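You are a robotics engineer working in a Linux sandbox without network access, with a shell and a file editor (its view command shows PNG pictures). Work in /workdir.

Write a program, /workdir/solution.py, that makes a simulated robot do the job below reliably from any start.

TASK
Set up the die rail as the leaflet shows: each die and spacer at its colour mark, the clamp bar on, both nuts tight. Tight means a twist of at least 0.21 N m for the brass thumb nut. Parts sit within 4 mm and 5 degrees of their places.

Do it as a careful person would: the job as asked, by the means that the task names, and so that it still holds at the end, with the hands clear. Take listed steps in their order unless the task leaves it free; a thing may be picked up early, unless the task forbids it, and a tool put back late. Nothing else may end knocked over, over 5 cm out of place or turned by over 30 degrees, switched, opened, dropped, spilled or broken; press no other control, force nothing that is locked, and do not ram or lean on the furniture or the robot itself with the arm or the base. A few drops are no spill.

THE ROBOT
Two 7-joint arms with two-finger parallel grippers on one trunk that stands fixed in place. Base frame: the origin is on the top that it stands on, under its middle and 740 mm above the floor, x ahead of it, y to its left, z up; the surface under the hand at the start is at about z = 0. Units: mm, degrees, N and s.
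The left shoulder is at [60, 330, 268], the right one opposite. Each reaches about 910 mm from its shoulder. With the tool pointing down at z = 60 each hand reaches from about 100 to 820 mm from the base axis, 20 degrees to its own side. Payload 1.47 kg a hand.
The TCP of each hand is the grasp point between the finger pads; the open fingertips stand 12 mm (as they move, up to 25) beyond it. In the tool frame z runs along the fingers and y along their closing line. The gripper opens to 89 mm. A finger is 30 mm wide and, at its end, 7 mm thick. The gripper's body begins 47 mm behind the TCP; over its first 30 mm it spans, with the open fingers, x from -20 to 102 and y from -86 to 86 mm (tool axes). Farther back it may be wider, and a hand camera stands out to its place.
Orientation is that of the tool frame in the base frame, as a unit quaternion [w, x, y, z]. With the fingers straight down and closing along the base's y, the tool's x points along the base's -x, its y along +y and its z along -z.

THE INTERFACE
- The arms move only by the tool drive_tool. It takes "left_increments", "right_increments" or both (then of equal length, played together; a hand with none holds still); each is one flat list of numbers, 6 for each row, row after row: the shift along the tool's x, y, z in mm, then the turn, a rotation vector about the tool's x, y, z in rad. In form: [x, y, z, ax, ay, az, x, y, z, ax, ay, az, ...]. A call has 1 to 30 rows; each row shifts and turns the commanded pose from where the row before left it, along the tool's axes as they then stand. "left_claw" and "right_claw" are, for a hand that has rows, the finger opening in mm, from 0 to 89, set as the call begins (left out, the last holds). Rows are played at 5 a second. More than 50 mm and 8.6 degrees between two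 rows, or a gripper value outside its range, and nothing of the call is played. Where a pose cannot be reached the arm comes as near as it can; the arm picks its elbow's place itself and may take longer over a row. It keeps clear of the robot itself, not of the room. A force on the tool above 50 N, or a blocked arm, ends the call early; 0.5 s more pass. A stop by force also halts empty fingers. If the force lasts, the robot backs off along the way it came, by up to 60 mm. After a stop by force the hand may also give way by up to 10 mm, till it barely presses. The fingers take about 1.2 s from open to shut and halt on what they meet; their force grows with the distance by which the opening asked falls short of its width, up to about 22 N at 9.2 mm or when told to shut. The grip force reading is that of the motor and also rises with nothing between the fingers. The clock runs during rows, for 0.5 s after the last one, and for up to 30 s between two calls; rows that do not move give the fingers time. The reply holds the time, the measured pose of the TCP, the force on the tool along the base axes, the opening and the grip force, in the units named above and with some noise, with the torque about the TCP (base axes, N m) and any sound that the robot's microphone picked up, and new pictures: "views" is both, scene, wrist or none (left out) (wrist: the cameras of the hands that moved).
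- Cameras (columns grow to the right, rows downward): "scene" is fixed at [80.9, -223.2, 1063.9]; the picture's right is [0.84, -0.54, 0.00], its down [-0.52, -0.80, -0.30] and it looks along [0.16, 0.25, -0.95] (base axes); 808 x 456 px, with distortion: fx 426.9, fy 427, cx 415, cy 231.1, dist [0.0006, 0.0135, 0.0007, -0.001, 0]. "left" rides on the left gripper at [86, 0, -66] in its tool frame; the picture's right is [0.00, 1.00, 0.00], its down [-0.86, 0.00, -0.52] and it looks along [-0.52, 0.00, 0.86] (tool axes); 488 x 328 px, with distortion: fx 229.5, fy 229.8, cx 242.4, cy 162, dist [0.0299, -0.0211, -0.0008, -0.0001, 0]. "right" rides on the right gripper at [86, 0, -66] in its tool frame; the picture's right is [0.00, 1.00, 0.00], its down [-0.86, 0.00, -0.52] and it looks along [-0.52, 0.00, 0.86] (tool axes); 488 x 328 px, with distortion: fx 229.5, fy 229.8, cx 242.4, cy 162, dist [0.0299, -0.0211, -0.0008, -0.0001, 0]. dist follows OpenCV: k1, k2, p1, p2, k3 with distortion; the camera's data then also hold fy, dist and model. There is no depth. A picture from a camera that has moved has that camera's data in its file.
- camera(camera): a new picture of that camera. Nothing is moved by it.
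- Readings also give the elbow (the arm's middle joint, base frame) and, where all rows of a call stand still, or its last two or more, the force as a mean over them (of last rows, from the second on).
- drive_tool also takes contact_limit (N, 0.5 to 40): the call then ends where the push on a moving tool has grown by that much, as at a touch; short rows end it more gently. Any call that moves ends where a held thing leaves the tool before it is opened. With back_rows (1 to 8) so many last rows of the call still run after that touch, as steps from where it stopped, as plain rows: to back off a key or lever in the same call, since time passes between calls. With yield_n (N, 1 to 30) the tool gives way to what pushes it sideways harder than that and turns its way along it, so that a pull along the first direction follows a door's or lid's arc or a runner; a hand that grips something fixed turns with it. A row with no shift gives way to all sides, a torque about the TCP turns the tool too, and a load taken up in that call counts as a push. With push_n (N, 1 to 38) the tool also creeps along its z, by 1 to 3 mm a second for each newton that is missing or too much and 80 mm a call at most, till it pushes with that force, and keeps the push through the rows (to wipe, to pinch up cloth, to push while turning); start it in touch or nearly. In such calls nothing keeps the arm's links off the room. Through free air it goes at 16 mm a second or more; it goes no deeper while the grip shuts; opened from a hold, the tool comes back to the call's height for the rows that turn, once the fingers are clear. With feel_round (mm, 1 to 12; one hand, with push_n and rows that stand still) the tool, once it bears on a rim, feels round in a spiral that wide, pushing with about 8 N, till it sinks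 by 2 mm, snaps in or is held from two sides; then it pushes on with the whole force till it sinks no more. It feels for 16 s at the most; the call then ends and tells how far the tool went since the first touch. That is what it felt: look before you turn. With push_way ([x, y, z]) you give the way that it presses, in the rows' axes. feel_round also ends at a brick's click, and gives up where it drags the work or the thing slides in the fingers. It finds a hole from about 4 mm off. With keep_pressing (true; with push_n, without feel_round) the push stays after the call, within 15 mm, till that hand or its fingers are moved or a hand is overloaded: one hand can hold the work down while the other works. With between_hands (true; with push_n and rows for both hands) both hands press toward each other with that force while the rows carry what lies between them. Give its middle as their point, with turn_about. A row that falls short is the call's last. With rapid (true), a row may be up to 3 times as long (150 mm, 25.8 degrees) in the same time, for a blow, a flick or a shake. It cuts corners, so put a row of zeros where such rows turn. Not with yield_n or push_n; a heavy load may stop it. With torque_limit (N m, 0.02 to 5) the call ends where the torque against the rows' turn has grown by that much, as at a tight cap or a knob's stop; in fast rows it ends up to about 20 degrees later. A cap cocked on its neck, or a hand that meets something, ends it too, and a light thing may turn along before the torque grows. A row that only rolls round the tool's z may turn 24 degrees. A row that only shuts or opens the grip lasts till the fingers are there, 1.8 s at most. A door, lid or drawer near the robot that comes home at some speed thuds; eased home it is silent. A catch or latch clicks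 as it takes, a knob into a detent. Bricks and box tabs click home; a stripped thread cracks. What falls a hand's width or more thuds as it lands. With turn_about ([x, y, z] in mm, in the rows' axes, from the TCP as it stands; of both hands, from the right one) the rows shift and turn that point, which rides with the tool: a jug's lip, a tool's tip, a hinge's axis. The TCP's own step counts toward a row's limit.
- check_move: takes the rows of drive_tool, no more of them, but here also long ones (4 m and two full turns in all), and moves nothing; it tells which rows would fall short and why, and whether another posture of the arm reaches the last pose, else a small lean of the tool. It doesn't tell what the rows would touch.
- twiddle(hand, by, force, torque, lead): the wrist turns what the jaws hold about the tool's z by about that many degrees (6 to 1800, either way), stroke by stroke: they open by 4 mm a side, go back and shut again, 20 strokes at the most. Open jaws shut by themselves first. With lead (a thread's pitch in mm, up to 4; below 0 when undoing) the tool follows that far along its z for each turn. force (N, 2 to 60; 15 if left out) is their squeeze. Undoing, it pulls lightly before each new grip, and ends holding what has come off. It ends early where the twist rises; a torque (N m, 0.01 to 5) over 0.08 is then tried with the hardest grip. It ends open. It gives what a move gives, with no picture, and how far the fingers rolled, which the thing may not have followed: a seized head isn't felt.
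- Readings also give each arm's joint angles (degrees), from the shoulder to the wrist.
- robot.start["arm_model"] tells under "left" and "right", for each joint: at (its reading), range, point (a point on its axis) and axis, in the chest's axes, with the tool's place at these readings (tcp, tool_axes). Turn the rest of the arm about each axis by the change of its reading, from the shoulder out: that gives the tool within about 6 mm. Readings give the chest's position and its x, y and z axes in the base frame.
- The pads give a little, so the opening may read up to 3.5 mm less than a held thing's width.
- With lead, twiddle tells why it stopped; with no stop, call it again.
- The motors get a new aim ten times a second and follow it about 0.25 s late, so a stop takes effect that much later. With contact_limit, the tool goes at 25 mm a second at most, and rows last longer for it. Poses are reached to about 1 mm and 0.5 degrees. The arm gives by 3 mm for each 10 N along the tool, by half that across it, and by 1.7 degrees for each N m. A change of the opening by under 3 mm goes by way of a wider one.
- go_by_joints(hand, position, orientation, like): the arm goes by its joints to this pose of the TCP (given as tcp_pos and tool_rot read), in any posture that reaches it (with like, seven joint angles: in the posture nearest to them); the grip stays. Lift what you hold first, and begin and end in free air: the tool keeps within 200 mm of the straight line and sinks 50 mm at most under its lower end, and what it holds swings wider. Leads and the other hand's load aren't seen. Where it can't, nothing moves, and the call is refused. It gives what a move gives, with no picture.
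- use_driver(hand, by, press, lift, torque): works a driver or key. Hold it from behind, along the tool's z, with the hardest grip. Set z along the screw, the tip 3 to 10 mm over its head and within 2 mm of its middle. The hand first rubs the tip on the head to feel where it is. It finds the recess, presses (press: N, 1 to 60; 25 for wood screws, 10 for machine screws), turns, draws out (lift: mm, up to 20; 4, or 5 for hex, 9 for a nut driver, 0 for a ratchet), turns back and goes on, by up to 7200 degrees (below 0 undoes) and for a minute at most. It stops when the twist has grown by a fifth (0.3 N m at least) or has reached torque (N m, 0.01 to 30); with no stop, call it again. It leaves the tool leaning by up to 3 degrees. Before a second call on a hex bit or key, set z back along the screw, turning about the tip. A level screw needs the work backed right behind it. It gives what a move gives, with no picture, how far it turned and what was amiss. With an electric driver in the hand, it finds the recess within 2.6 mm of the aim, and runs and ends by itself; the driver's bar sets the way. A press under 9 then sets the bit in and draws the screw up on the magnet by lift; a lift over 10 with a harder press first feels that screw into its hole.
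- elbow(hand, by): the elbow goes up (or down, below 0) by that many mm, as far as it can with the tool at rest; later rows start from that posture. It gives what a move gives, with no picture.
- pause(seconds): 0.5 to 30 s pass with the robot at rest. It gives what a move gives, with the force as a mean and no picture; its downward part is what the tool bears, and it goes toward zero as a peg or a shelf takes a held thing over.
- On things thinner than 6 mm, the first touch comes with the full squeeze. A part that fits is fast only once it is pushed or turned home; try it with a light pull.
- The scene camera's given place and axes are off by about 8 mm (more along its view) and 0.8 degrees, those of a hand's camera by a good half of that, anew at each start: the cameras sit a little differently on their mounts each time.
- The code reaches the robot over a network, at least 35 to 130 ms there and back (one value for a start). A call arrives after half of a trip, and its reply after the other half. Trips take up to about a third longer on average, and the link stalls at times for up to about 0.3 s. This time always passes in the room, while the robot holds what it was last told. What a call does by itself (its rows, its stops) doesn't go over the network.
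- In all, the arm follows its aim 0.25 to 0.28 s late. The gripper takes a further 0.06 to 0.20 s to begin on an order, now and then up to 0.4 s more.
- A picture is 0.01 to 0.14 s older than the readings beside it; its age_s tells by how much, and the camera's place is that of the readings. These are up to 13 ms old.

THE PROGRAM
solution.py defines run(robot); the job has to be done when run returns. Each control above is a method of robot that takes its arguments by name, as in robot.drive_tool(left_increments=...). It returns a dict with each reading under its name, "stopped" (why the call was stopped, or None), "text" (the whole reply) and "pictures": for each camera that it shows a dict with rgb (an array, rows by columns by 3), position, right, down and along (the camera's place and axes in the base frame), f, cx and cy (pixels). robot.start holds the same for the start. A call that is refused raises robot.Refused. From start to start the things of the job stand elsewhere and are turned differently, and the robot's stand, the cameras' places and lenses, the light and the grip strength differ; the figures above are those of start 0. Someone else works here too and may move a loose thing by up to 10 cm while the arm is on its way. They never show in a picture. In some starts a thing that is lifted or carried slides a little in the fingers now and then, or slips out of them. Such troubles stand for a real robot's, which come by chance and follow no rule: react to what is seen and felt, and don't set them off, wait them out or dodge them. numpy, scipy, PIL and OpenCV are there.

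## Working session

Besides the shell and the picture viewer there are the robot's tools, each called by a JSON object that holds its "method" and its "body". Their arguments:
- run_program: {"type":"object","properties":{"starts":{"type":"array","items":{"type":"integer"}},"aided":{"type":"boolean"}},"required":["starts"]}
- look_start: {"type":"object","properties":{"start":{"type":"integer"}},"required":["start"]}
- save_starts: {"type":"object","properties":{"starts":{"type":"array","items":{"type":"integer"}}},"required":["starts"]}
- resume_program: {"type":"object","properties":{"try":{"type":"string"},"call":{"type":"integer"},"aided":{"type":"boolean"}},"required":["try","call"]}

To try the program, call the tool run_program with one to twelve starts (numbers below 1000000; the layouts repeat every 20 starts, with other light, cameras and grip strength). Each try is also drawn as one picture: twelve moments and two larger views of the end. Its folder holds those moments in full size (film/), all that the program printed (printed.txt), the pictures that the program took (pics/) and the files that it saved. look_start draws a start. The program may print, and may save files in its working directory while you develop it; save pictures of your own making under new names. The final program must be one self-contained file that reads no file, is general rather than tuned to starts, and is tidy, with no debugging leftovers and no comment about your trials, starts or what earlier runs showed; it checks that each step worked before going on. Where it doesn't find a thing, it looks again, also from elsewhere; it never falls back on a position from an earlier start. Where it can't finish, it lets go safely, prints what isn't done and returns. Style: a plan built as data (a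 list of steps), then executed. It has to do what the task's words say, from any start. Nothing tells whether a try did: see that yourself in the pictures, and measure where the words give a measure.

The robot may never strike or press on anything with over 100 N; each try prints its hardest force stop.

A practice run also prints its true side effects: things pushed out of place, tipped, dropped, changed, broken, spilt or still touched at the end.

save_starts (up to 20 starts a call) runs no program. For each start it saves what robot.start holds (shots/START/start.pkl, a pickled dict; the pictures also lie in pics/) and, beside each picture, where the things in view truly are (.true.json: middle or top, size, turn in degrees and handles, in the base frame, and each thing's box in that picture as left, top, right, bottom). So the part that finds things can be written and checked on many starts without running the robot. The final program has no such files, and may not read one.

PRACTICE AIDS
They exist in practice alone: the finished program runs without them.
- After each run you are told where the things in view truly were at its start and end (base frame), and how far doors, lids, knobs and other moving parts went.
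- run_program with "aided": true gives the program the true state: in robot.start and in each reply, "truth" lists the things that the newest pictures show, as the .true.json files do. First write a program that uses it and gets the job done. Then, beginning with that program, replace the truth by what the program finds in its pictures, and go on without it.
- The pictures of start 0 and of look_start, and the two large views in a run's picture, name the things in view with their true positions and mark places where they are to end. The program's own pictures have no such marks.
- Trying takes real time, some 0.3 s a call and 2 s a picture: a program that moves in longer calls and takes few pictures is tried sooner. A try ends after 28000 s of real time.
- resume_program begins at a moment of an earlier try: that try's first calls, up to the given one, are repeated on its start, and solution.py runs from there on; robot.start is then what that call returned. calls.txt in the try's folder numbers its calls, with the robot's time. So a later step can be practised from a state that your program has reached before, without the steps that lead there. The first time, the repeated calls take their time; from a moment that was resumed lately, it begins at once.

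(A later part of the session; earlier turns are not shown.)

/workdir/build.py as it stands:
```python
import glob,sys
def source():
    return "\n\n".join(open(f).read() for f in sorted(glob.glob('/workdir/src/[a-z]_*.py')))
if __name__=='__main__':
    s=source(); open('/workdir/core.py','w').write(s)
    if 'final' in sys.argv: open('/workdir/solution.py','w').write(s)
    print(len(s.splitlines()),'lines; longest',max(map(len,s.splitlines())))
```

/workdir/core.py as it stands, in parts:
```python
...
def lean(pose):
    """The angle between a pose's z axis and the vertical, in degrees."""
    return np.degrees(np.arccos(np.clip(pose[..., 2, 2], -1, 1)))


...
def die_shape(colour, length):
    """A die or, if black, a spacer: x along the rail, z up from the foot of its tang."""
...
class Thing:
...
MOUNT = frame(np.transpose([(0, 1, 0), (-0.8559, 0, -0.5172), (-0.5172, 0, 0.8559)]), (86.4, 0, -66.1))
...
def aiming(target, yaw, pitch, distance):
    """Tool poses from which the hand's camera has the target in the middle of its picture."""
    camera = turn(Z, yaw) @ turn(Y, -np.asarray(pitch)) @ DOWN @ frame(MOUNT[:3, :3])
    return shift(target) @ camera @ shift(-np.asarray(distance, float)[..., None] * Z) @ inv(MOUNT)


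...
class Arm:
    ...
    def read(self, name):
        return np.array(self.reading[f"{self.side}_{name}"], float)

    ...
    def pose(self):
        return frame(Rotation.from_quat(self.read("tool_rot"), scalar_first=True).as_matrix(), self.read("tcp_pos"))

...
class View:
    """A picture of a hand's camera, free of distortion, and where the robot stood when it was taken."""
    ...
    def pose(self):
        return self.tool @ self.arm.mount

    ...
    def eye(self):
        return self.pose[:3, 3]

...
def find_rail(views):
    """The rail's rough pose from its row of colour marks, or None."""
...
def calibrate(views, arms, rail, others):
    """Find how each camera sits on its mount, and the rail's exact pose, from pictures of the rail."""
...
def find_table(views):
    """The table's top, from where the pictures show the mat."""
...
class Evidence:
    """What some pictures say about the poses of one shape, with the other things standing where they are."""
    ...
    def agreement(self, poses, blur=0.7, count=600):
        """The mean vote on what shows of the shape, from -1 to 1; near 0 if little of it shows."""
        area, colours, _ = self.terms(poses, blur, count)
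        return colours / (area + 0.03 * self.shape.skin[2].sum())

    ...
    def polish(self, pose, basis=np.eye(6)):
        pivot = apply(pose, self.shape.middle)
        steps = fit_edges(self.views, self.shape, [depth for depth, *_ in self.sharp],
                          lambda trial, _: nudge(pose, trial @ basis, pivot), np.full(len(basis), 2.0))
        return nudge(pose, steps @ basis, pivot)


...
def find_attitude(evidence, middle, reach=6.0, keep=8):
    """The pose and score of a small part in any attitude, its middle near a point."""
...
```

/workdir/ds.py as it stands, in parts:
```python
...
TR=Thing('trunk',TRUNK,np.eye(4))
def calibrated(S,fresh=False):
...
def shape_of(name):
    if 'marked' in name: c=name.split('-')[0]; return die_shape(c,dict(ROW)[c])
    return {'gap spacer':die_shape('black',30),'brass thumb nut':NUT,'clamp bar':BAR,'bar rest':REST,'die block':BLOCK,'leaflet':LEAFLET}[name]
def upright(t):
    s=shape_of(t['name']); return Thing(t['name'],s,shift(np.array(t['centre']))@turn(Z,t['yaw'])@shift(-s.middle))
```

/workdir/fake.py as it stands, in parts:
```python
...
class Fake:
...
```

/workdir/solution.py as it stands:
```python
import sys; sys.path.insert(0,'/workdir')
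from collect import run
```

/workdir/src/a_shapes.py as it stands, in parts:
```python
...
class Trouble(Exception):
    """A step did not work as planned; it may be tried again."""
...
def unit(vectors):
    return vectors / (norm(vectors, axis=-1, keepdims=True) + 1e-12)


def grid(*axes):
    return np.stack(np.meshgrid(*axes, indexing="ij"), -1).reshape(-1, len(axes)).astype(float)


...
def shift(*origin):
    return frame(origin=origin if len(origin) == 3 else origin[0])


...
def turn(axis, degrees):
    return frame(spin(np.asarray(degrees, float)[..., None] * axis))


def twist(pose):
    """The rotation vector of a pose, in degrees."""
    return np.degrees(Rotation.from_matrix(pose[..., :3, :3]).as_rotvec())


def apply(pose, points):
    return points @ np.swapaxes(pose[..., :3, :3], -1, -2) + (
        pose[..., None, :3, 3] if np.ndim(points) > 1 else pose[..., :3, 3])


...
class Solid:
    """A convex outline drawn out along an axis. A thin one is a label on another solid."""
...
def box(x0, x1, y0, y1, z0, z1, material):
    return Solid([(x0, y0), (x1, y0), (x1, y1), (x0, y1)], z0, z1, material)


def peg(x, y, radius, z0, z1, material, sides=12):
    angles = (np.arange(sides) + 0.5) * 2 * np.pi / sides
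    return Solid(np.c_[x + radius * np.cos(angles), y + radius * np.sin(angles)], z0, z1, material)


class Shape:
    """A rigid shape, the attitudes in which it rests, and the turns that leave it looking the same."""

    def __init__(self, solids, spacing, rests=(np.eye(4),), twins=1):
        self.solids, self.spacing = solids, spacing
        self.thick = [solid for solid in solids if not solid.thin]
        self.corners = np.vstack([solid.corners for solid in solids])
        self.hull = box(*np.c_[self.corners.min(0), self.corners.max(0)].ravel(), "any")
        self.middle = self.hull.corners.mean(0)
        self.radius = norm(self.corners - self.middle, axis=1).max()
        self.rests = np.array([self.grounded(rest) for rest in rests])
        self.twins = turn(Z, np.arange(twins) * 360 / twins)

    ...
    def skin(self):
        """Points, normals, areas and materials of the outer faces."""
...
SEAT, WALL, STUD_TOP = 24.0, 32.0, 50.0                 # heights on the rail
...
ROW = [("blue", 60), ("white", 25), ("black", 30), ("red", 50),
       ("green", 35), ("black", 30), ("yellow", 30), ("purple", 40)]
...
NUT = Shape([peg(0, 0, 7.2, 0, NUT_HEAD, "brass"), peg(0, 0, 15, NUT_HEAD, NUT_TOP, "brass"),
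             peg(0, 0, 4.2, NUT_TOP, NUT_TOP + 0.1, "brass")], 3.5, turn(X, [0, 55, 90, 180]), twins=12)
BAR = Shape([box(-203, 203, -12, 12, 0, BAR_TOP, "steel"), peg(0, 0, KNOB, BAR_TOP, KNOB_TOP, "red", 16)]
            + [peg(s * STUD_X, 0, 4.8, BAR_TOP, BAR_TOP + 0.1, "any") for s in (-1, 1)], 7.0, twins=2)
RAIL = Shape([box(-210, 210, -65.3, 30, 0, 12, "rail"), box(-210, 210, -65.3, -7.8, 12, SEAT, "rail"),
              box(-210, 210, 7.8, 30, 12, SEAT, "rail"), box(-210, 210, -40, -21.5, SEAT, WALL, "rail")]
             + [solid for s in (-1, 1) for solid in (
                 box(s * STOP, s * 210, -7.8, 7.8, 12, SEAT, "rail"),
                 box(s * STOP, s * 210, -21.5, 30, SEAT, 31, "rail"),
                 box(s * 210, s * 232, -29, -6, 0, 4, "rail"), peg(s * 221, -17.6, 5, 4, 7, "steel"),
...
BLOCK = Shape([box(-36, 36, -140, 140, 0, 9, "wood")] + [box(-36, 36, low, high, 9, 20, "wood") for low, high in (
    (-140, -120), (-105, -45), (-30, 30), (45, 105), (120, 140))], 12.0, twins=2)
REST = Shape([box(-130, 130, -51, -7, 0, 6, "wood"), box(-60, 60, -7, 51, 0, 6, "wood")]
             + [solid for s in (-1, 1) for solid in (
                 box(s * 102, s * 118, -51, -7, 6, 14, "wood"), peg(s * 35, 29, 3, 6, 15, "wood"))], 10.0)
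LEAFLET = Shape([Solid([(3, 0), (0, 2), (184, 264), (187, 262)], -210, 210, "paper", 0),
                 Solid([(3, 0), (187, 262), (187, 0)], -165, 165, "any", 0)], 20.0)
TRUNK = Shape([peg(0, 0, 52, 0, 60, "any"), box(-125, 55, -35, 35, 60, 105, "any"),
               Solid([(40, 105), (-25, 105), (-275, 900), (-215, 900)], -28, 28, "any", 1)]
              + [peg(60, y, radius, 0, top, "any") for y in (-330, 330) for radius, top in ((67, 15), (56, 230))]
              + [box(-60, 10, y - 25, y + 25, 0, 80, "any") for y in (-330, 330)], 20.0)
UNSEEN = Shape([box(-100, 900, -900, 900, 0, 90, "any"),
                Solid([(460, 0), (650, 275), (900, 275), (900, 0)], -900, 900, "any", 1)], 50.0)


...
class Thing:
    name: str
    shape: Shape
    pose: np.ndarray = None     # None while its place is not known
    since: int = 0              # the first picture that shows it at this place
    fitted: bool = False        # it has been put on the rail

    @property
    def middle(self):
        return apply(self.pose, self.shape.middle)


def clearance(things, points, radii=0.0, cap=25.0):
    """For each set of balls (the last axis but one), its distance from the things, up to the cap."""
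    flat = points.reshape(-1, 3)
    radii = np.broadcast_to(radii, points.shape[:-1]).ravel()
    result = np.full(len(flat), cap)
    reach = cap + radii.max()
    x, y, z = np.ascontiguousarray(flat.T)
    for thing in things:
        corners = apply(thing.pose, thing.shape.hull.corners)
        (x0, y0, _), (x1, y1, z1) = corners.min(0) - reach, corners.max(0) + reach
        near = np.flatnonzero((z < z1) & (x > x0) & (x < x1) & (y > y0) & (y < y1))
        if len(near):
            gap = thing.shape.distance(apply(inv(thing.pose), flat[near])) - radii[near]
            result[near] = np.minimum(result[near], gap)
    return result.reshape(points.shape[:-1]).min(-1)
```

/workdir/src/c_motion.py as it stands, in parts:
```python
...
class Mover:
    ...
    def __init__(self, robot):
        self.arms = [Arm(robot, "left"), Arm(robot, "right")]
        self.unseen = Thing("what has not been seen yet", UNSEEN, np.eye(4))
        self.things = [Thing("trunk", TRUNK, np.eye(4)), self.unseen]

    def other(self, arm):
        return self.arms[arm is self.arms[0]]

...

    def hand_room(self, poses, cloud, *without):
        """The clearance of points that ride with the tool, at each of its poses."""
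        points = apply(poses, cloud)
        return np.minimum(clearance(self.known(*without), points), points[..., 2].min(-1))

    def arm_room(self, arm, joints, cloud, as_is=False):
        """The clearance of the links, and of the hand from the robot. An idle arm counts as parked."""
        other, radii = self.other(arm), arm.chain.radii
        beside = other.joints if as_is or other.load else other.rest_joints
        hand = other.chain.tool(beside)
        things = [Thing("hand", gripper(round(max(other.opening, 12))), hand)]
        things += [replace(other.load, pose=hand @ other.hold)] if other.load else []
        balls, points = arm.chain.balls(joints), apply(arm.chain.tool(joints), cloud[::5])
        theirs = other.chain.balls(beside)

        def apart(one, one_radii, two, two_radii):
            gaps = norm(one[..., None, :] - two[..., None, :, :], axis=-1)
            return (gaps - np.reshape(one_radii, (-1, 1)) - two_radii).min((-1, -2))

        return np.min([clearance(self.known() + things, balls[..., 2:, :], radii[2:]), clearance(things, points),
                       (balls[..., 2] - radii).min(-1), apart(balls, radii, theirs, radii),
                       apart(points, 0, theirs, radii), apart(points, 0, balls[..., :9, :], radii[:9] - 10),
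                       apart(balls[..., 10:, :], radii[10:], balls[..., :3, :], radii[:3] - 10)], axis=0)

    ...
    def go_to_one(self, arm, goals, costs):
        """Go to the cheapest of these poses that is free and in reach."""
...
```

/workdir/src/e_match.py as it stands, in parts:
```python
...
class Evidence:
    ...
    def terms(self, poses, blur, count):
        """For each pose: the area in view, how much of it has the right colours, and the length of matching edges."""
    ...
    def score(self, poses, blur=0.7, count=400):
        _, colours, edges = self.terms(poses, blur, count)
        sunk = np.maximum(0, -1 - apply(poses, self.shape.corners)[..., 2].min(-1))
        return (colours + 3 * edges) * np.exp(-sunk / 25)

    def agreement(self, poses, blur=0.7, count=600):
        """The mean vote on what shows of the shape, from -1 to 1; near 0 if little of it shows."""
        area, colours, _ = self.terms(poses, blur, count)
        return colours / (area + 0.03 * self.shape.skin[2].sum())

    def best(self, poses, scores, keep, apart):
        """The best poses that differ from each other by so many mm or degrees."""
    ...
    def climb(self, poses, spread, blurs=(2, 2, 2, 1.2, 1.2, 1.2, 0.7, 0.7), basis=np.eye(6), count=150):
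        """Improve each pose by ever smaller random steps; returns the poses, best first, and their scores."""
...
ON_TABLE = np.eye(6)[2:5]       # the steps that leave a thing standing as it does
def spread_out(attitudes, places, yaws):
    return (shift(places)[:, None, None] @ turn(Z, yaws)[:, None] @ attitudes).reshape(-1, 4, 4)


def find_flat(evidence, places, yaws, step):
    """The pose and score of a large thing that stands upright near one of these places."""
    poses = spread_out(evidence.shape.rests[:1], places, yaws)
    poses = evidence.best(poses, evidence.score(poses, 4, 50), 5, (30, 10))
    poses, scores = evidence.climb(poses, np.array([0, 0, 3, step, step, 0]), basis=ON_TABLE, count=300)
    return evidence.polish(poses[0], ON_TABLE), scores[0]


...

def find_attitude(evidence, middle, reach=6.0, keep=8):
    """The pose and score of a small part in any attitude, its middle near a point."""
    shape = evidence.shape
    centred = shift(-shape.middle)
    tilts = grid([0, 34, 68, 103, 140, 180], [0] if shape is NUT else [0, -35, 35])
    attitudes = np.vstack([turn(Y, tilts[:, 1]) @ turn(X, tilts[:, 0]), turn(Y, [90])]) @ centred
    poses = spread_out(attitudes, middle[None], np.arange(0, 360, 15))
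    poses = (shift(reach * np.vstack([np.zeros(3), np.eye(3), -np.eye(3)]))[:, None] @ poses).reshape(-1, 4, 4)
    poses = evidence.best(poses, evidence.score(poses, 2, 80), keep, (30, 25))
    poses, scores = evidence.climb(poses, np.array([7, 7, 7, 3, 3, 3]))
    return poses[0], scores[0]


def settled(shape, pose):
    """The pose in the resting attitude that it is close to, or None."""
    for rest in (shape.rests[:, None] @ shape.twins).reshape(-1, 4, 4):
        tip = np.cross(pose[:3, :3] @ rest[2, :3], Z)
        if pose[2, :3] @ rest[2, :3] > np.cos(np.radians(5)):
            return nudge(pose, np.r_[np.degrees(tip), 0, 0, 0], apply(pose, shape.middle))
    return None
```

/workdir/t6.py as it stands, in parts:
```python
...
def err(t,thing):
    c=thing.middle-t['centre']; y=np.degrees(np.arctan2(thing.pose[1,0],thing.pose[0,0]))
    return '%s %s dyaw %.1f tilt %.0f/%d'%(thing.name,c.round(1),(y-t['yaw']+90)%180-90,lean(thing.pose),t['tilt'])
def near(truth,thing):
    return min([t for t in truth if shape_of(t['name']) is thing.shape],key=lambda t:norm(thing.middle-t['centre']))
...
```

```bash
cd /workdir && cat > t9.py <<'E'
from t6 import *
SH={c:die_shape(c,l) for c,l in ROW}; SH['nut']=NUT
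def world(S):
    views,truth,arms,rail=calibrated(S); vs=[v for v in views if v.tag in('survey','rail')]
    known=[Thing('table',find_table(vs),np.eye(4)),TR,rail]
    for t in truth:
        if t['name'] in('die block','bar rest','clamp bar','leaflet'):
            u=upright(t)
            known.append(u)
    return views,truth,known
if __name__=='__main__':
  rnd=np.random.default_rng(0)
  for S in map(int,sys.argv[1:]):
    views,truth,known=world(S); tags=[]
    for v in views:
        if isinstance(v.tag,dict) and v.tag not in tags and 'clamp' not in v.tag['name']: tags.append(v.tag)
    for t in tags:
        vs=[v for v in views if v.tag==t]; row=[]; t0=time.time()
        for n,sh in SH.items():
            ev=Evidence(vs,sh,known); pose,sc=find_attitude(ev,np.array(t['centre'])+rnd.normal(size=3)*3); ag=ev.agreement(pose[None])[0]
            row.append('%s%s %5d %.2f'%('*' if sh is shape_of(t['name']) else ' ',n[:3],sc,ag))
            if sh is shape_of(t['name']): p=ev.polish(pose); e=err(t,Thing(t['name'][:6],sh,p))
        print(S,*row,'|',e,'%.0fs'%(time.time()-t0),flush=True)
E
export OMP_NUM_THREADS=1 OPENBLAS_NUM_THREADS=1
(python3 t9.py 4 3 > tmp/a.txt 2>&1 &  python3 t9.py 19 13 > tmp/b.txt 2>&1; wait); cat tmp/a.txt tmp/b.txt
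```

```text
4  blu  1658 0.12  whi  3950 0.43  bla  1814 0.14  red  1937 0.06  gre  4346 0.35 *yel  6588 0.72  pur  3435 0.24  nut   884 0.36 | yellow [-0.4 -0.3  0.3] dyaw 0.6 tilt 0/0 5s
4 *blu 12993 0.72  whi  3903 0.57  bla  4005 0.41  red  6089 0.32  gre  4255 0.34  yel  3792 0.30  pur  4973 0.30  nut   391 0.04 | blue-m [-0.4  0.   0.5] dyaw -0.5 tilt 1/0 3s
4  blu  2506 0.16  whi  3139 0.52 *bla  8215 0.88  red  3368 0.27  gre  2511 0.23  yel  2582 0.45  pur  2197 0.32  nut   503 0.12 | gap sp [-0.2  0.2  0.4] dyaw 0.4 tilt 33/34 4s
4  blu  -239 -0.31  whi    -3 -0.12  bla  -475 -0.25  red  -121 -0.22  gre  -126 -0.17  yel  1454 0.16  pur  -122 -0.20 *nut  2143 0.72 | brass  [0.  0.2 0.4] dyaw 48.8 tilt 2/0 3s
4  blu  6110 0.34  whi  4434 0.72  bla  4212 0.42 *red 10615 0.78  gre  4716 0.36  yel  3524 0.37  pur  5376 0.35  nut   565 0.03 | red-ma [-0.5  0.5 -0.2] dyaw -0.6 tilt 102/103 3s
4  blu  1953 0.18  whi  3070 0.43  bla  3415 0.29  red  2330 0.04 *gre  7216 0.62  yel  3658 0.27  pur  3899 0.22  nut   279 -0.00 | green- [-0.6  0.5  0.1] dyaw -0.1 tilt 0/0 3s
4  blu  1198 0.11  whi  3735 0.56 *bla  9178 0.90  red  1873 0.18  gre  3023 0.34  yel  3272 0.38  pur  2531 0.24  nut   361 0.09 | gap sp [-0.  -0.3  0.2] dyaw -0.2 tilt 0/0 3s
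4  blu  3180 0.13  whi  3847 0.59  bla  3021 0.29  red  4156 0.25  gre  4378 0.36  yel  3891 0.37 *pur  7837 0.71  nut   469 0.04 | purple [ 0.1 -0.3  0.1] dyaw 0.0 tilt 35/36 3s
4  blu  -171 -0.34  whi   151 -0.06  bla  -316 -0.30  red  -238 -0.30  gre   -11 -0.10  yel   321 -0.04  pur  -136 -0.22 *nut  2225 0.71 | brass  [ 0.6  0.2 -0.3] dyaw 47.3 tilt 3/0 3s
4  blu  2015 0.20 *whi  5203 0.80  bla  1929 0.20  red  2135 0.44  gre  3266 0.48  yel  4215 0.57  pur  3102 0.35  nut   597 0.21 | white- [-1.7 -2.2  6.9] dyaw -51.3 tilt 105/90 2s
3  blu  3151 0.26  whi  4286 0.52  bla  3741 0.30  red  3376 0.22  gre  4647 0.41 *yel  6117 0.69  pur  4453 0.38  nut   447 0.14 | yellow [-0.2 -0.4 -0.3] dyaw 0.5 tilt 0/0 3s
3 *blu 11681 0.68  whi  4350 0.67  bla  4175 0.35  red  6225 0.40  gre  4600 0.42  yel  4134 0.45  pur  5297 0.43  nut    37 -0.17 | blue-m [ 0.3 -0.  -0. ] dyaw 0.1 tilt 0/0 3s
3  blu  1366 0.19  whi  3304 0.47 *bla  8290 0.85  red  1613 0.18  gre  2269 0.31  yel  2294 0.49  pur  2337 0.30  nut   507 0.12 | gap sp [ 0.6 -0.7  0.4] dyaw -0.2 tilt 34/34 2s
3  blu  7014 0.31  whi  5048 0.71  bla  4753 0.41 *red 10709 0.77  gre  5575 0.47  yel  5012 0.51  pur  6311 0.47  nut   626 0.13 | red-ma [-0.4 -0.8 -0.4] dyaw 0.3 tilt 1/0 3s
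3  blu  -289 -0.36  whi    51 -0.08  bla  -219 -0.24  red  -210 -0.32  gre   -72 -0.23  yel  1274 0.10  pur  -140 -0.26 *nut  2159 0.70 | brass  [-0.2 -0.2  0.4] dyaw -27.0 tilt 3/0 3s
3  blu  1374 0.17  whi  3123 0.51  bla  4881 0.56  red  2408 0.12 *gre  6833 0.67  yel  3822 0.35  pur  3952 0.29  nut   231 -0.07 | green- [ 0.6 -0.   0.5] dyaw -0.1 tilt 60/60 3s
3  blu  1342 0.15  whi  4058 0.56 *bla  8725 0.88  red  1639 0.22  gre  2856 0.32  yel  3195 0.39  pur  2673 0.25  nut   423 0.11 | gap sp [ 0.4 -0.5 -0. ] dyaw -0.6 tilt 1/0 2s
3  blu  4037 0.12  whi  4548 0.66  bla  4563 0.43  red  5180 0.31  gre  5587 0.49  yel  4663 0.48 *pur  8611 0.76  nut   452 0.06 | purple [ 0.2 -0.4  0.2] dyaw 0.0 tilt 0/0 3s
3  blu  -173 -0.32  whi   169 -0.04  bla  -359 -0.24  red  -272 -0.32  gre   -58 -0.13  yel   396 -0.01  pur  -149 -0.19 *nut  2164 0.72 | brass  [ 0.2 -0.2  0. ] dyaw 44.5 tilt 3/0 3s
3  blu  1046 -0.02 *whi  6075 0.83  bla  2688 0.24  red  1248 0.15  gre  3115 0.26  yel  3913 0.41  pur  2294 0.31  nut   369 -0.02 | white- [0.1 0.  0.1] dyaw -0.5 tilt 0/0 3s
19  blu  1465 0.17  whi  3383 0.48  bla  3237 0.27  red  1542 -0.00  gre  3878 0.28 *yel  6682 0.67  pur  3140 0.19  nut   752 0.22 | yellow [ 0.1 -0.2  0.2] dyaw 0.0 tilt 0/0 6s
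19 *blu 12320 0.75  whi  3454 0.50  bla  3405 0.33  red  6381 0.35  gre  4503 0.32  yel  3976 0.36  pur  5463 0.35  nut   434 0.02 | blue-m [-0.2  0.1  0.7] dyaw -0.4 tilt 34/34 3s
19  blu  1627 0.16  whi  4050 0.61 *bla  9164 0.91  red  2078 0.28  gre  2888 0.38  yel  3296 0.33  pur  2603 0.34  nut   561 0.12 | gap sp [ 0.  -0.6  0.3] dyaw 0.1 tilt 0/0 3s
19  blu  -222 -0.31  whi    49 -0.09  bla  -483 -0.30  red   -93 -0.21  gre   -38 -0.15  yel  1163 0.08  pur  -104 -0.19 *nut  2180 0.69 | brass  [ 0.3 -0.4 -0.1] dyaw -18.7 tilt 2/0 3s
19  blu  7671 0.43  whi  4448 0.66  bla  4729 0.44 *red  9962 0.79  gre  5814 0.56  yel  4857 0.53  pur  6143 0.53  nut   724 0.16 | red-ma [ 0.   0.4 -0.1] dyaw -0.3 tilt 0/0 3s
19  blu  1558 0.04  whi  2788 0.50  bla  1634 0.19  red  2029 0.12 *gre  4680 0.57  yel  3041 0.38  pur  2986 0.27  nut   434 0.02 | green- [ 0.   0.1 -0.4] dyaw -0.8 tilt 0/0 3s
19  blu   687 0.07  whi  2413 0.45 *bla  6101 0.82  red   912 0.26  gre  1790 0.31  yel  2106 0.35  pur  1217 0.18  nut   230 0.05 | gap sp [ 0.  -0.6  0.4] dyaw 30.2 tilt 90/90 3s
19  blu  3752 0.17  whi  4137 0.63  bla  3232 0.33  red  4899 0.28  gre  5188 0.44  yel  4445 0.43 *pur  8255 0.71  nut   638 0.15 | purple [-0.  -0.1  1.2] dyaw -0.7 tilt 33/34 3s
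19  blu   978 0.12 *whi  6299 0.84  bla  3336 0.31  red  1319 0.18  gre  3366 0.27  yel  4069 0.40  pur  2505 0.32  nut   458 0.02 | white- [-0.7 -0.8  0.2] dyaw -0.6 tilt 1/0 3s
19  blu  -141 -0.29  whi    93 -0.09  bla  -286 -0.19  red  -219 -0.34  gre   -47 -0.12  yel   287 -0.03  pur   -39 -0.17 *nut  2122 0.70 | brass  [-0.2 -0.3  0.5] dyaw -44.3 tilt 1/0 3s
13  blu  1417 0.12  whi  3078 0.42  bla  1570 0.19  red  1466 0.08  gre  3247 0.31 *yel  5111 0.67  pur  2755 0.25  nut   631 0.31 | yellow [-0.7  0.5 -0.3] dyaw 0.3 tilt 0/0 3s
13  blu  1127 0.14  whi  3797 0.59 *bla  9492 0.91  red  1790 0.15  gre  3137 0.34  yel  3117 0.37  pur  2382 0.24  nut   605 0.15 | gap sp [0.6 0.2 0. ] dyaw 0.4 tilt 0/0 2s
13 *blu 13509 0.76  whi  3979 0.56  bla  4620 0.42  red  6945 0.40  gre  5031 0.41  yel  4099 0.42  pur  5838 0.41  nut   343 0.06 | blue-m [0.5 0.1 0.1] dyaw -0.1 tilt 0/0 3s
13  blu  -232 -0.34  whi    33 -0.09  bla  -269 -0.20  red  -145 -0.29  gre   -71 -0.16  yel   377 0.03  pur  -186 -0.24 *nut  2105 0.69 | brass  [-0.4  0.2 -0.4] dyaw -75.4 tilt 1/0 3s
13  blu  5585 0.25  whi  4957 0.75  bla  4573 0.41 *red 10858 0.81  gre  4800 0.36  yel  4140 0.36  pur  5327 0.35  nut   622 0.14 | red-ma [ 0.  -0.4 -0.4] dyaw 0.2 tilt 103/103 3s
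13  blu  1981 0.26  whi  3277 0.44  bla  4088 0.37  red  2027 0.13 *gre  7048 0.62  yel  3897 0.32  pur  4163 0.26  nut   189 -0.03 | green- [0.3 0.5 0.2] dyaw -0.6 tilt 1/0 3s
13  blu   998 0.03  whi  3475 0.44 *bla  6142 0.58  red  1466 0.11  gre  2511 0.24  yel  2598 0.24  pur  2066 0.29  nut  -263 -0.32 | gap sp [-1.5  1.7 -2.6] dyaw -0.4 tilt 145/0 3s
13  blu  4690 0.14  whi  4690 0.66  bla  4504 0.38  red  5620 0.31  gre  5724 0.44  yel  4762 0.46 *pur  9466 0.76  nut   488 0.06 | purple [ 0.6 -1.2  0.5] dyaw 0.3 tilt 2/0 3s
13  blu  -150 -0.31  whi   148 -0.00  bla  -294 -0.24  red  -310 -0.33  gre   -70 -0.16  yel  1213 0.17  pur  -138 -0.25 *nut  1963 0.72 | brass  [-0.1  0.  -0. ] dyaw 55.8 tilt 60/57 3s
13  blu  1153 0.08 *whi  6715 0.84  bla  3034 0.24  red  1674 0.24  gre  3298 0.24  yel  4142 0.39  pur  2748 0.31  nut   474 0.01 | white- [0.2 0.3 0.3] dyaw -0.3 tilt 0/0 4s
```

```bash
cd /workdir && cat > t10.py <<'E'
from t9 import *
def bad(t,th): 
    y=np.degrees(np.arctan2(th.pose[1,0],th.pose[0,0])); dy=(y-t['yaw']+90)%180-90
    return norm(th.middle-t['centre'])>2 or abs(lean(th.pose)-t['tilt'])>3.5 or (abs(dy)>2 and t['tilt']!=90 and th.shape is not NUT)
if __name__=='__main__':
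  rnd=np.random.default_rng(0); n=0; T=0; E=[]
  for S in map(int,sys.argv[1:]):
    views,truth,known=world(S); tags=[]
    for v in views:
        if isinstance(v.tag,dict) and v.tag not in tags and 'clamp' not in v.tag['name']: tags.append(v.tag)
    for t in tags:
        vs=[v for v in views if v.tag==t]; sh=shape_of(t['name']); ev=Evidence(vs,sh,known); res=[]
        for k in range(3):
            t0=time.time(); pose,sc=find_attitude(ev,np.array(t['centre'])+rnd.normal(size=3)*[4,4,4]); th=Thing(t['name'][:6],sh,ev.polish(pose)); T+=time.time()-t0; n+=1
            res.append((bad(t,th),sc,err(t,th),ev.agreement(th.pose[None])[0]))
            if not res[-1][0]: E.append(np.r_[th.middle-t['centre'],lean(th.pose)-t['tilt']])
        if any(r[0] for r in res): print(S,*['%s%d %.2f %s'%('!' if r[0] else '',r[1],r[3],r[2]) for r in res],sep=' | ',flush=True)
  print(n,T/n,np.mean(E,0),np.std(E,0))
E
export OMP_NUM_THREADS=1 OPENBLAS_NUM_THREADS=1
(python3 t10.py 4 3 7 9 12 > tmp/a.txt 2>&1 &  python3 t10.py 19 13 14 16 18 > tmp/b.txt 2>&1; wait); cat tmp/a.txt tmp/b.txt
```

```text
4 | !7974 0.75 gap sp [ 0.7 -0.7  5.5] dyaw 1.8 tilt 15/34 | 8193 0.89 gap sp [-0.2  0.2  0.4] dyaw 0.4 tilt 33/34 | 8212 0.89 gap sp [-0.2  0.2  0.4] dyaw 0.4 tilt 33/34
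4 | 2130 0.71 brass  [0.2 0.3 0.5] dyaw 46.9 tilt 3/0 | 2125 0.71 brass  [0.  0.2 0.4] dyaw 19.9 tilt 2/0 | !2123 0.72 brass  [-0.1  0.2 10.9] dyaw 47.3 tilt 177/0
4 | 5525 0.79 white- [-0.1 -0.1 -0.1] dyaw -37.2 tilt 90/90 | !5455 0.81 white- [-1.6 -1.7  4.5] dyaw -51.9 tilt 96/90 | !5166 0.79 white- [-1.3 -2.2  5.6] dyaw -49.0 tilt 100/90
3 | 2189 0.70 brass  [-0.3 -0.3  0.4] dyaw 74.7 tilt 2/0 | !2161 0.71 brass  [-0.5 -0.6 10.5] dyaw -45.0 tilt 178/0 | 2191 0.70 brass  [-0.2 -0.3  0.4] dyaw 75.1 tilt 2/0
3 | 2216 0.72 brass  [ 0.2 -0.2  0. ] dyaw 45.2 tilt 3/0 | !2174 0.72 brass  [-0.2 -0.3 10. ] dyaw 43.4 tilt 177/0 | 2218 0.72 brass  [ 0.3 -0.2  0. ] dyaw 43.3 tilt 3/0
7 | 6546 0.77 gap sp [-0.4  0.4 -0.9] dyaw -49.1 tilt 88/90 | !5933 0.68 gap sp [ 0.6 -1.7  1.7] dyaw 6.9 tilt 37/90 | !5701 0.69 gap sp [-3.2  3.8  3.9] dyaw 41.6 tilt 32/90
9 | 2139 0.64 brass  [-0.1 -0.3  0.4] dyaw -78.7 tilt 1/0 | 2141 0.64 brass  [-0.  -0.3  0.4] dyaw -78.9 tilt 2/0 | !2089 0.65 brass  [-0.3 -0.4 10.3] dyaw -10.2 tilt 178/0
9 | 1871 0.56 brass  [-0.5 -0.3  0.5] dyaw 14.1 tilt 1/0 | 1913 0.55 brass  [-0.6 -0.6  0.5] dyaw 14.9 tilt 3/0 | !1883 0.55 brass  [-0.1  0.2 -0.5] dyaw 43.9 tilt 4/0
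12 | 7205 0.85 gap sp [0.  0.1 0.1] dyaw -0.7 tilt 0/0 | 7326 0.85 gap sp [0.  0.1 0.1] dyaw -0.6 tilt 0/0 | !5936 0.81 gap sp [-0.2  1.1  2.8] dyaw -27.6 tilt 50/0
12 | 6177 0.85 white- [-0.3 -0.   0.5] dyaw 0.1 tilt 0/0 | !5461 0.83 white- [-0.2  2.6  0.9] dyaw -0.8 tilt 10/0 | 6137 0.85 white- [-0.3 -0.   0.5] dyaw 0.1 tilt 0/0
150 0.38353681564331055 [ 0.01 -0.04  0.11  0.57] [0.34 0.37 0.36 0.85]
19 | 6098 0.81 gap sp [ 0.  -0.6  0.4] dyaw 31.9 tilt 90/90 | !4911 0.68 gap sp [ 0.8 -3.4  3.1] dyaw -82.9 tilt 22/90 | !4902 0.67 gap sp [-0.3 -3.1  4. ] dyaw -78.7 tilt 27/90
19 | !2132 0.71 brass  [-0.2 -0.1 10.7] dyaw 74.4 tilt 179/0 | 2115 0.69 brass  [-0.2 -0.2  0.5] dyaw 74.1 tilt 1/0 | 2100 0.69 brass  [-0.2 -0.2  0.5] dyaw 75.0 tilt 1/0
14 | !2000 0.67 brass  [ 0.5  0.3 -0.3] dyaw 46.9 tilt 4/0 | 1956 0.67 brass  [ 0.4  0.2 -0.2] dyaw 72.1 tilt 2/0 | !1995 0.67 brass  [ 0.6  0.2 -0.3] dyaw 17.0 tilt 4/0
14 | !6278 0.87 white- [ 0.8 -1.   3.5] dyaw 0.4 tilt 0/0 | 6434 0.87 white- [ 0.2 -0.1  0.6] dyaw 0.1 tilt 0/0 | !6169 0.87 white- [-0.   1.2  2.4] dyaw -0.1 tilt 4/0
16 | 9498 0.78 red-ma [ 0.1 -0.2  1.2] dyaw -0.3 tilt 34/34 | !8414 0.70 red-ma [ 1.7 -0.5  4.1] dyaw -0.6 tilt 29/34 | 9510 0.75 red-ma [ 0.1 -0.1  1.1] dyaw -0.4 tilt 33/34
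16 | !2128 0.68 brass  [-0.  -0.5  9.9] dyaw -47.5 tilt 177/0 | 2154 0.68 brass  [ 0.5 -0.5  0. ] dyaw -77.6 tilt 3/0 | 2166 0.68 brass  [ 0.5 -0.4  0. ] dyaw -72.5 tilt 3/0
16 | 2006 0.73 brass  [-0.1  0.3  0.7] dyaw -23.1 tilt 58/57 | 1974 0.73 brass  [-0.2  0.1  0.9] dyaw -16.5 tilt 58/57 | !1693 0.70 brass  [ 4.2 -0.1 -1.6] dyaw 37.5 tilt 20/57
18 | 1944 0.68 brass  [ 0.4  0.1 -0.2] dyaw -50.2 tilt 3/0 | !1955 0.67 brass  [ 0.5  0.3 -0.3] dyaw 20.5 tilt 4/0 | 1920 0.68 brass  [ 0.5  0.2 -0.2] dyaw -46.7 tilt 3/0
150 0.37221624692281086 [ 0.01 -0.11  0.13  0.52] [0.34 0.37 0.46 0.85]
```

```bash
cd /workdir && python3 - <<'E'
p='src/e_match.py'; s=open(p).read()
a=s.index('def find_attitude'); b=s.index('def settled')
s=s[:a]+'''def find_attitude(evidence, middle, reaches=(7, 4, 3)):
    """The pose and score of a small part in any attitude, its middle near a point."""
    shape = evidence.shape
    tilts = grid([0, 34, 68, 103, 140, 180], [0] if shape is NUT else [0, -35, 35])
    attitudes = np.vstack([turn(Y, tilts[:, 1]) @ turn(X, tilts[:, 0]), turn(Y, [90])]) @ shift(-shape.middle)
    found = np.zeros((0, 4, 4))
    for i, reach in enumerate(reaches):
        poses = spread_out(attitudes, middle[None], np.arange(5 * i, 360, 15))
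        lowest = apply(poses, shape.corners)[..., 2].min(1, keepdims=True)
        around = shift(reach * np.vstack([np.zeros(3), np.eye(3), -np.eye(3)]))[:, None] @ poses
        poses = np.vstack([*around, shift(-lowest * Z) @ poses])
        poses = evidence.best(poses, evidence.score(poses, 2, 80), 10, (30, 25))
        found = np.vstack([found, evidence.climb(poses, np.array([7, 7, 7, 3, 3, 3]))[0]])
        middle = apply(found[evidence.merit(found).argmax()], shape.middle)
    poses = evidence.best(found, evidence.merit(found), 5, (2, 6))
    poses = evidence.climb(poses, np.array([3, 3, 3, 1.5, 1.5, 1.5]), (1.2, 1.2, 0.7, 0.7, 0.7), count=300)[0]
    merits = evidence.merit(poses)
    return poses[merits.argmax()], merits.max()


'''+s[b:]
s=s.replace('''    def agreement(self''','''    def merit(self, poses):
        """The score, lessened where the shape would hang in the air or reach into another thing."""
        points = apply(poses, self.shape.cloud)
        gap = np.minimum(clearance(self.others, points), points[..., 2].min(-1))
        return self.score(poses) * (1 - 0.03 * np.clip(abs(gap) - 2, 0, 5))

    def agreement(self''')
open(p,'w').write(s)
p='src/a_shapes.py'; s=open(p).read()
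s=s.replace('''             + [solid for s in (-1, 1) for solid in (
                 box(s * 102, s * 118, -51, -7, 6, 14, "wood"), peg(s * 35, 29, 3, 6, 15, "wood"))], 10.0)''','''             + [box(s * 102, s * 118, -51, -7, 6, 14, "wood") for s in (-1, 1)], 10.0)''')
open(p,'w').write(s)
E
python3 build.py; export OMP_NUM_THREADS=1 OPENBLAS_NUM_THREADS=1
sed -i 's/>3.5 or/>(5.5 if th.shape is NUT else 3.5) or/' t10.py
(python3 t10.py 4 3 7 9 12 > tmp/a.txt 2>&1 &  python3 t10.py 19 13 14 16 18 > tmp/b.txt 2>&1; wait); cat tmp/a.txt tmp/b.txt
```

```text
1036 lines; longest 120
4 | !5455 0.80 white- [-1.9 -1.4  5.2] dyaw -53.6 tilt 98/90 | !5448 0.80 white- [-1.6 -1.8  4.4] dyaw -51.2 tilt 96/90 | !5445 0.81 white- [-1.4 -1.8  4.5] dyaw -50.7 tilt 96/90
7 | !6035 0.75 gap sp [3.8 0.2 3.9] dyaw 74.9 tilt 30/90 | !6059 0.66 gap sp [-1.1 -1.6  4.2] dyaw 2.1 tilt 179/90 | 8072 0.84 gap sp [ 0.2 -0.2  0.2] dyaw 27.8 tilt 90/90
150 1.1935550928115846 [ 0.02 -0.03  0.12  0.66] [0.34 0.35 0.35 0.9 ]
19 | 6120 0.81 gap sp [ 0.  -0.6  0.4] dyaw 32.6 tilt 90/90 | !4972 0.67 gap sp [2.8 0.9 4.7] dyaw 73.3 tilt 28/90 | 6113 0.81 gap sp [ 0.  -0.6  0.4] dyaw 31.6 tilt 90/90
14 | !5173 0.78 white- [ 3.4 -4.9 14.7] dyaw 1.6 tilt 3/0 | 6500 0.87 white- [ 0.2 -0.1  0.6] dyaw 0.2 tilt 0/0 | 6504 0.87 white- [ 0.2 -0.1  0.6] dyaw 0.2 tilt 0/0
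18 | 1962 0.67 brass  [ 0.7  0.4 -0.1] dyaw 13.3 tilt 5/0 | 1962 0.68 brass  [0.5 0.5 0.3] dyaw 12.4 tilt 4/0 | !1961 0.67 brass  [ 0.8  0.4 -0.1] dyaw 14.2 tilt 6/0
150 1.2238923088709512 [ 0.02 -0.09  0.14  0.56] [0.34 0.36 0.46 0.96]
```

```bash
cd /workdir && python3 - <<'E'
p='src/e_match.py'; s=open(p).read()
a=s.index('def find_attitude'); b=s.index('def settled')
s=s[:a]+'''def find_attitude(evidence, middle, reaches=(7, 4)):
    """The pose and merit of a small part, resting on the table or in any attitude, its middle near a point."""
    shape, spread = evidence.shape, np.array([7, 7, 7, 3, 3, 3])
    places = middle * (1, 1, 0) + grid(range(-10, 11, 5), range(-10, 11, 5), [0])
    resting = [spread_out(rest[None], places, np.arange(0, 360, 15)) for rest in shape.rests]
    resting = np.vstack([evidence.best(poses, evidence.score(poses, 2, 80), 3, (30, 25)) for poses in resting])
    found = resting = evidence.climb(resting, spread, basis=ON_TABLE)[0]
    tilts = grid([0, 34, 68, 103, 140, 180], [0] if shape is NUT else [0, -35, 35, 70])
    attitudes = turn(Y, tilts[:, 1]) @ turn(X, tilts[:, 0]) @ shift(-shape.middle)
    for i, reach in enumerate(reaches):
        places = middle + reach * np.vstack([np.zeros(3), np.eye(3), -np.eye(3)])
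        poses = spread_out(attitudes, places, np.arange(7 * i, 360, 15))
        poses = evidence.best(poses, evidence.score(poses, 2, 80), 10, (30, 25))
        found = np.vstack([found, evidence.climb(poses, spread)[0]])
        middle = apply(found[evidence.merit(found).argmax()], shape.middle)
    poses = evidence.best(found, evidence.merit(found), 5, (2, 6))
    poses = np.vstack([resting[:1], evidence.climb(poses, spread / 2, (1.2, 1.2, 0.7, 0.7, 0.7), count=300)[0]])
    merits = evidence.merit(poses)
    return poses[merits.argmax()], merits.max()


'''+s[b:]
open(p,'w').write(s)
E
python3 build.py; export OMP_NUM_THREADS=1 OPENBLAS_NUM_THREADS=1
(python3 t10.py 4 3 7 9 12 > tmp/a.txt 2>&1 &  python3 t10.py 19 13 14 16 18 > tmp/b.txt 2>&1; wait); cat tmp/a.txt tmp/b.txt
```

```text
1037 lines; longest 120
150 1.3751329962412517 [ 0.02 -0.04  0.12  0.65] [0.34 0.35 0.35 0.89]
150 1.3669324239095053 [ 0.02 -0.1   0.14  0.58] [0.34 0.36 0.45 0.99]
```

```bash
cd /workdir && python3 - <<'E'
p='src/a_shapes.py'; s=open(p).read()
s=s.replace('''    def __init__(self, solids, spacing, rests=(np.eye(4),), twins=1):
        self.solids, self.spacing = solids, spacing
''','''    def __init__(self, solids, spacing, rests=(np.eye(4),), twins=1, margin=0.0):
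        self.solids, self.spacing, self.margin = solids, spacing, margin
''')
s=s.replace('''-165, 165, "any", 0)], 20.0)''','''-165, 165, "any", 0)], 20.0, margin=6.0)''')
s=s.replace('''UNSEEN = Shape([box(-100, 900, -900, 900, 0, 90, "any"),
                Solid([(460, 0), (650, 275), (900, 275), (900, 0)], -900, 900, "any", 1)], 50.0)
''','''LOW_THINGS = Shape([box(-100, 900, -900, 900, 0, 72, "any")], 50.0)
TALL_THINGS = Shape([Solid([(460, 0), (650, 275), (900, 275), (900, 0)], -900, 900, "any", 1)], 50.0)
''')
s=s.replace('''    since: int = 0              # the first picture that shows it at this place
''','''    views: tuple = ()           # close pictures that show it at this place
''')
s=s.replace('''flat[near])) - radii[near]''','''flat[near])) - radii[near] - thing.shape.margin''')
open(p,'w').write(s)

p='src/c_motion.py'; s=open(p).read()
s=s.replace('''        self.unseen = Thing("what has not been seen yet", UNSEEN, np.eye(4))
        self.things = [Thing("trunk", TRUNK, np.eye(4)), self.unseen]
''','''        self.things = [Thing("trunk", TRUNK, np.eye(4))]
''')
s=s.replace('''    def hand_room(self''','''    def obstacles(self, *without):
        """The known things, and the space in which the others may stand."""
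        spaces = {TALL_THINGS if thing.shape is LEAFLET else LOW_THINGS for thing in self.things if thing.pose is None}
        return self.known(*without) + [Thing("unseen", space, np.eye(4)) for space in spaces]

    def hand_room(self''')
s=s.replace("clearance(self.known(*without), points)","clearance(self.obstacles(*without), points)")
s=s.replace("clearance(self.known() + things, balls","clearance(self.obstacles() + things, balls")
open(p,'w').write(s)

p='src/e_match.py'; s=open(p).read()
a=s.index('def find_flat'); b=s.index('def find_attitude')
s=s[:a]+'''def find_large(evidence, places, yaws):
    """The pose of a large thing that stands upright near one of these places."""
    poses = spread_out(evidence.shape.rests[:1], places, yaws)
    poses = evidence.best(poses, evidence.score(poses, 4, 40), 8, (30, 10))
    basis = np.eye(6)[2:] if evidence.shape is BAR else ON_TABLE
    return evidence.polish(evidence.climb(poses, np.array([0, 0, 3, 8, 8, 4]), basis=basis, count=300)[0][0], basis)


def find_place(evidence, places):
    """The likeliest middle of a small part, among these places."""
    poses = spread_out(evidence.shape.rests[[0, 2]], places, [0, 60, 120])
    poses = evidence.best(poses, evidence.score(poses, 3, 36), 6, (45, 180))
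    poses = evidence.climb(poses, np.array([15, 15, 15, 4, 4, 4]))[0]
    return apply(poses[(evidence.score(poses) * evidence.agreement(poses).clip(0)).argmax()], evidence.shape.middle)


'''+s[b:]
open(p,'w').write(s)
E
cat > src/f_scene.py <<'E'
# ---------------------------------------------------------------- finding the things

# For the left hand, mirrored for the right: (x, y, yaw, pitch) of looks at the table, and
# (x on the rail, yaw, pitch, distance) of looks at the rail.
TABLE_LOOKS = [(380, 520, -90, -25), (200, 360, -120, -22), (470, 200, -90, -28), (220, 60, -90, -25)]
RAIL_LOOKS = [(-70, -90, -5, 200), (-40, 180, -10, 230), (-20, 0, -15, 230)]
CONVINCING = 0.42               # a shape in its true pose agrees with the pictures better than this


class Scene(Mover):
    """Finds the things and keeps track of where they are."""

    def __init__(self, robot):
        super().__init__(robot)
        self.table, self.rail, self.bar = Thing("table", None), Thing("rail", RAIL), Thing("clamp bar", BAR)
        self.large = [self.bar, Thing("bar rest", REST), Thing("die block", BLOCK), Thing("die block", BLOCK),
                      Thing("leaflet", LEAFLET)]
        self.small = [Thing("spacer" if colour == "black" else f"{colour} die", die_shape(colour, length))
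                      for colour, length in sorted(ROW, key=lambda entry: -entry[1])]
        self.small += [Thing("thumb nut", NUT), Thing("thumb nut", NUT)]
        self.things += [self.table, self.rail] + self.large + self.small
        self.last_seen = {}

    def snap(self, arm):
        return View(arm, self.other(arm))

    def evidence(self, views, thing):
        return Evidence(views, thing.shape, self.known(thing))

    def table_places(self, step_x, step_y, border=10):
        (x0, y0, _), (x1, y1, _) = self.table.shape.hull.low + border, self.table.shape.hull.high - border
        return grid(np.arange(x0, x1, step_x), np.arange(y0, y1, step_y), [0])

    def look(self, arm, target, yaw, pitch, distance):
        """A list with the picture of a point from about this direction; empty if the arm cannot get there."""
        yaws, pitches, distances = grid(range(-180, 180, 15), [0, -12, 12, -24], [0, 50]).T
        try:
            self.go_to_one(arm, aiming(np.array(target, float), yaw + yaws, pitch + pitches, distance + distances),
                           abs(yaws) / 30 + abs(pitches) / 12 + distances / 40)
        except Trouble:
            return []
        return [self.snap(arm)]

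    def look_over_table(self, swerve=0):
        return [view for arm, s in zip(self.arms, (1, -1)) for x, y, yaw, pitch in TABLE_LOOKS[::s]
                for view in self.look(arm, (x, s * y, 0), s * (yaw + swerve), pitch, 420)]

    def look_closely(self, target, earlier=(), distance=190):
        """A picture of a point along a free line of sight, from another side than the earlier pictures."""
        yaws, pitches, further = grid(range(-180, 180, 15), [-3, -15, 9, -27], [0, 50]).T
        goals = aiming(target, yaws, pitches, distance + further)
        sights = unit((goals @ MOUNT)[:, :3, 3] - target)
        around = [thing for thing in self.known() if thing not in self.small or norm(thing.middle - target) > 15]
        costs = (abs(pitches + 3) / 12 + further / 40 + np.maximum(
            0, 15 - clearance(around, target + sights[:, None] * np.arange(25, 180, 10)[:, None])) / 6)
        for view in earlier:
            costs += 15 * np.maximum(0, sights @ unit(view.eye - target) - 0.64)
        for arm in sorted(self.arms, key=lambda arm: norm(arm.chain.points[0] - target)):
            try:
                self.go_to_one(arm, goals, costs + norm(twist(goals @ inv(arm.pose)), axis=1) / 250)
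                return self.snap(arm)
            except Trouble:
                continue
        raise Trouble("no hand gets a look at it")

    def look_round(self, target, distance=190):
        first = self.look_closely(target, (), distance)
        return first, self.look_closely(target, [first], distance)

    def survey(self):
        """Find the rail, calibrate the cameras on it, and find all else."""
        views = self.look_over_table(0 if self.rail.pose is None else 40)
        self.rail.pose = find_rail(views)
        if self.rail.pose is None:
            views += self.look_over_table(-40)
            self.rail.pose = find_rail(views)
        if self.rail.pose is None:
            raise Trouble("the rail's colour marks were not found")
        for arm, s in zip(self.arms[::-1], (-1, 1)):
            for x, yaw, pitch, distance in RAIL_LOOKS:
                views += self.look(arm, apply(self.rail.pose, np.array([s * x, -35, SEAT])), s * yaw, pitch, distance)
        calibrate(views, self.arms, self.rail, self.known(self.rail))
        self.table.shape, self.table.pose = find_table(views), np.eye(4)
        self.find_missing(views)
        self.search()

    def missing(self, things=None):
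        return [thing for thing in things or self.things if thing.pose is None]

    def forget(self, thing):
        self.last_seen[thing] = thing.pose
        thing.pose, thing.views, thing.fitted = None, (), False

    def search(self):
        """Find what is missing: first round the places where it was, then all over the table."""
        for thing in self.missing():
            if thing.pose is None and thing in self.last_seen:
                middle = apply(self.last_seen[thing], thing.shape.middle) * (1, 1, 0)
                self.find_missing(self.look_round(middle, 300), middle)
        for swerve in (40, -40):
            if self.missing():
                self.find_missing(self.look_over_table(swerve))
        if self.missing():
            raise Trouble("not found: " + ", ".join(thing.name for thing in self.missing()))

    def find_missing(self, views, near=None):
        """Pick out the missing things in pictures from afar; the small ones are then looked at closely."""
        for thing in self.missing(self.large):
            evidence = self.evidence(views, thing)
            if near is None:
                places, yaws = self.table_places(11, 30), twist(self.rail.pose)[2] + np.arange(-24, 25, 6)
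            else:
                places, yaws = near + grid(range(-132, 133, 12), range(-132, 133, 12), [0]), np.arange(0, 360, 6)
            pose = find_large(evidence, places + 7 * Z * (thing is self.bar), yaws)
            if evidence.agreement(pose[None])[0] > CONVINCING:
                thing.pose = pose
        places = self.table_places(12, 12) + 4 * Z
        places = places if near is None else places[norm(places - near, axis=1) < 220]
        for thing in self.missing(self.small) * 3:
            if thing.pose is None:
                place = find_place(self.evidence(views, thing), places)
                places = places[norm((places - place)[:, :2], axis=1) > 20]
                self.identify(place)

    def identify(self, place):
        """Look closely at a place, and note which of the missing parts lies there, if any."""
        try:
            views = self.look_round(place)
        except Trouble:
            return
        best = None, 0
        for thing in {thing.shape: thing for thing in self.missing(self.small)}.values():
            evidence = self.evidence(views, thing)
            pose, merit = find_attitude(evidence, place)
            best = max(best, ((thing, evidence, pose), merit), key=lambda entry: entry[1])
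        if best[0]:
            thing, evidence, pose = best[0]
            if evidence.agreement(pose[None])[0] > CONVINCING:
                thing.pose, thing.views = evidence.polish(pose), views

    def has_moved(self, thing, view):
        """Whether a picture that shows enough of a thing's place shows it gone from there."""
        evidence = self.evidence([view], thing)
        area, colours, _ = evidence.terms(thing.pose[None], 0.7, 600)[:, 0]
        if area < 0.05 * thing.shape.skin[2].sum():
            return False
        poses, scores = evidence.climb(thing.pose[None], np.array([0, 0, 5, 4, 4, 0]), basis=ON_TABLE)
        drift = norm(apply(poses[0], thing.shape.corners) - apply(thing.pose, thing.shape.corners), axis=1).mean()
        return colours < 0.25 * area or (drift > 3 and scores[0] > 1.15 * evidence.score(thing.pose[None])[0])

    def check_round(self, view, point, radius=130):
        """Make sure that the loose things round a point are still where they were seen."""
        moved = [thing for thing in self.known() if thing in self.large + self.small and not thing.fitted
                 and clearance([thing], point[None], cap=radius + 1.0) < radius and self.has_moved(thing, view)]
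        for thing in moved:
            self.forget(thing)
        if moved:
            raise Trouble("no longer in its place: " + ", ".join(thing.name for thing in moved))
E
python3 build.py; cat > t11.py <<'E'
from t6 import *
for S in map(int,sys.argv[1:]):
    views,truth,arms,rail=calibrated(S); vs=[v for v in views if v.tag in('survey','rail')]
    import fake
    sc=Scene(fake.Fake(S)); sc.rail.pose=rail.pose; sc.table.shape,sc.table.pose=find_table(vs),np.eye(4); junk=[]
    close=[v for v in views if isinstance(v.tag,dict) and 'clamp' not in v.tag['name']]
    def look_round(place,distance=0):
        t=min((v.tag for v in close),key=lambda t:norm(place-t['centre']))
        if norm(place-t['centre'])>30: junk.append(place.round()); raise Trouble
        if norm(place-t['centre'])>10: print('  far',t['name'],place-t['centre'])
        return [v for v in close if v.tag==t]
    sc.look_round=look_round; t0=time.time(); sc.find_missing(vs)
    print(S,'t %.0f'%(time.time()-t0),'junk',junk,'missing',[t.name for t in sc.missing()])
    from t10 import bad
    for th in sc.large+sc.small:
        if th.pose is not None and bad(near(truth,th),th): print('   ',err(near(truth,th),th))
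E
export OMP_NUM_THREADS=1 OPENBLAS_NUM_THREADS=1
(python3 t11.py 4 3 7 9 12 > tmp/a.txt 2>&1 &  python3 t11.py 19 13 14 16 18 > tmp/b.txt 2>&1; wait); cat tmp/a.txt tmp/b.txt
```

```text
1202 lines; longest 120
Still running in the background as job /tmp/bash_jobs.1000/4adae515a194 (pid 2551).
```

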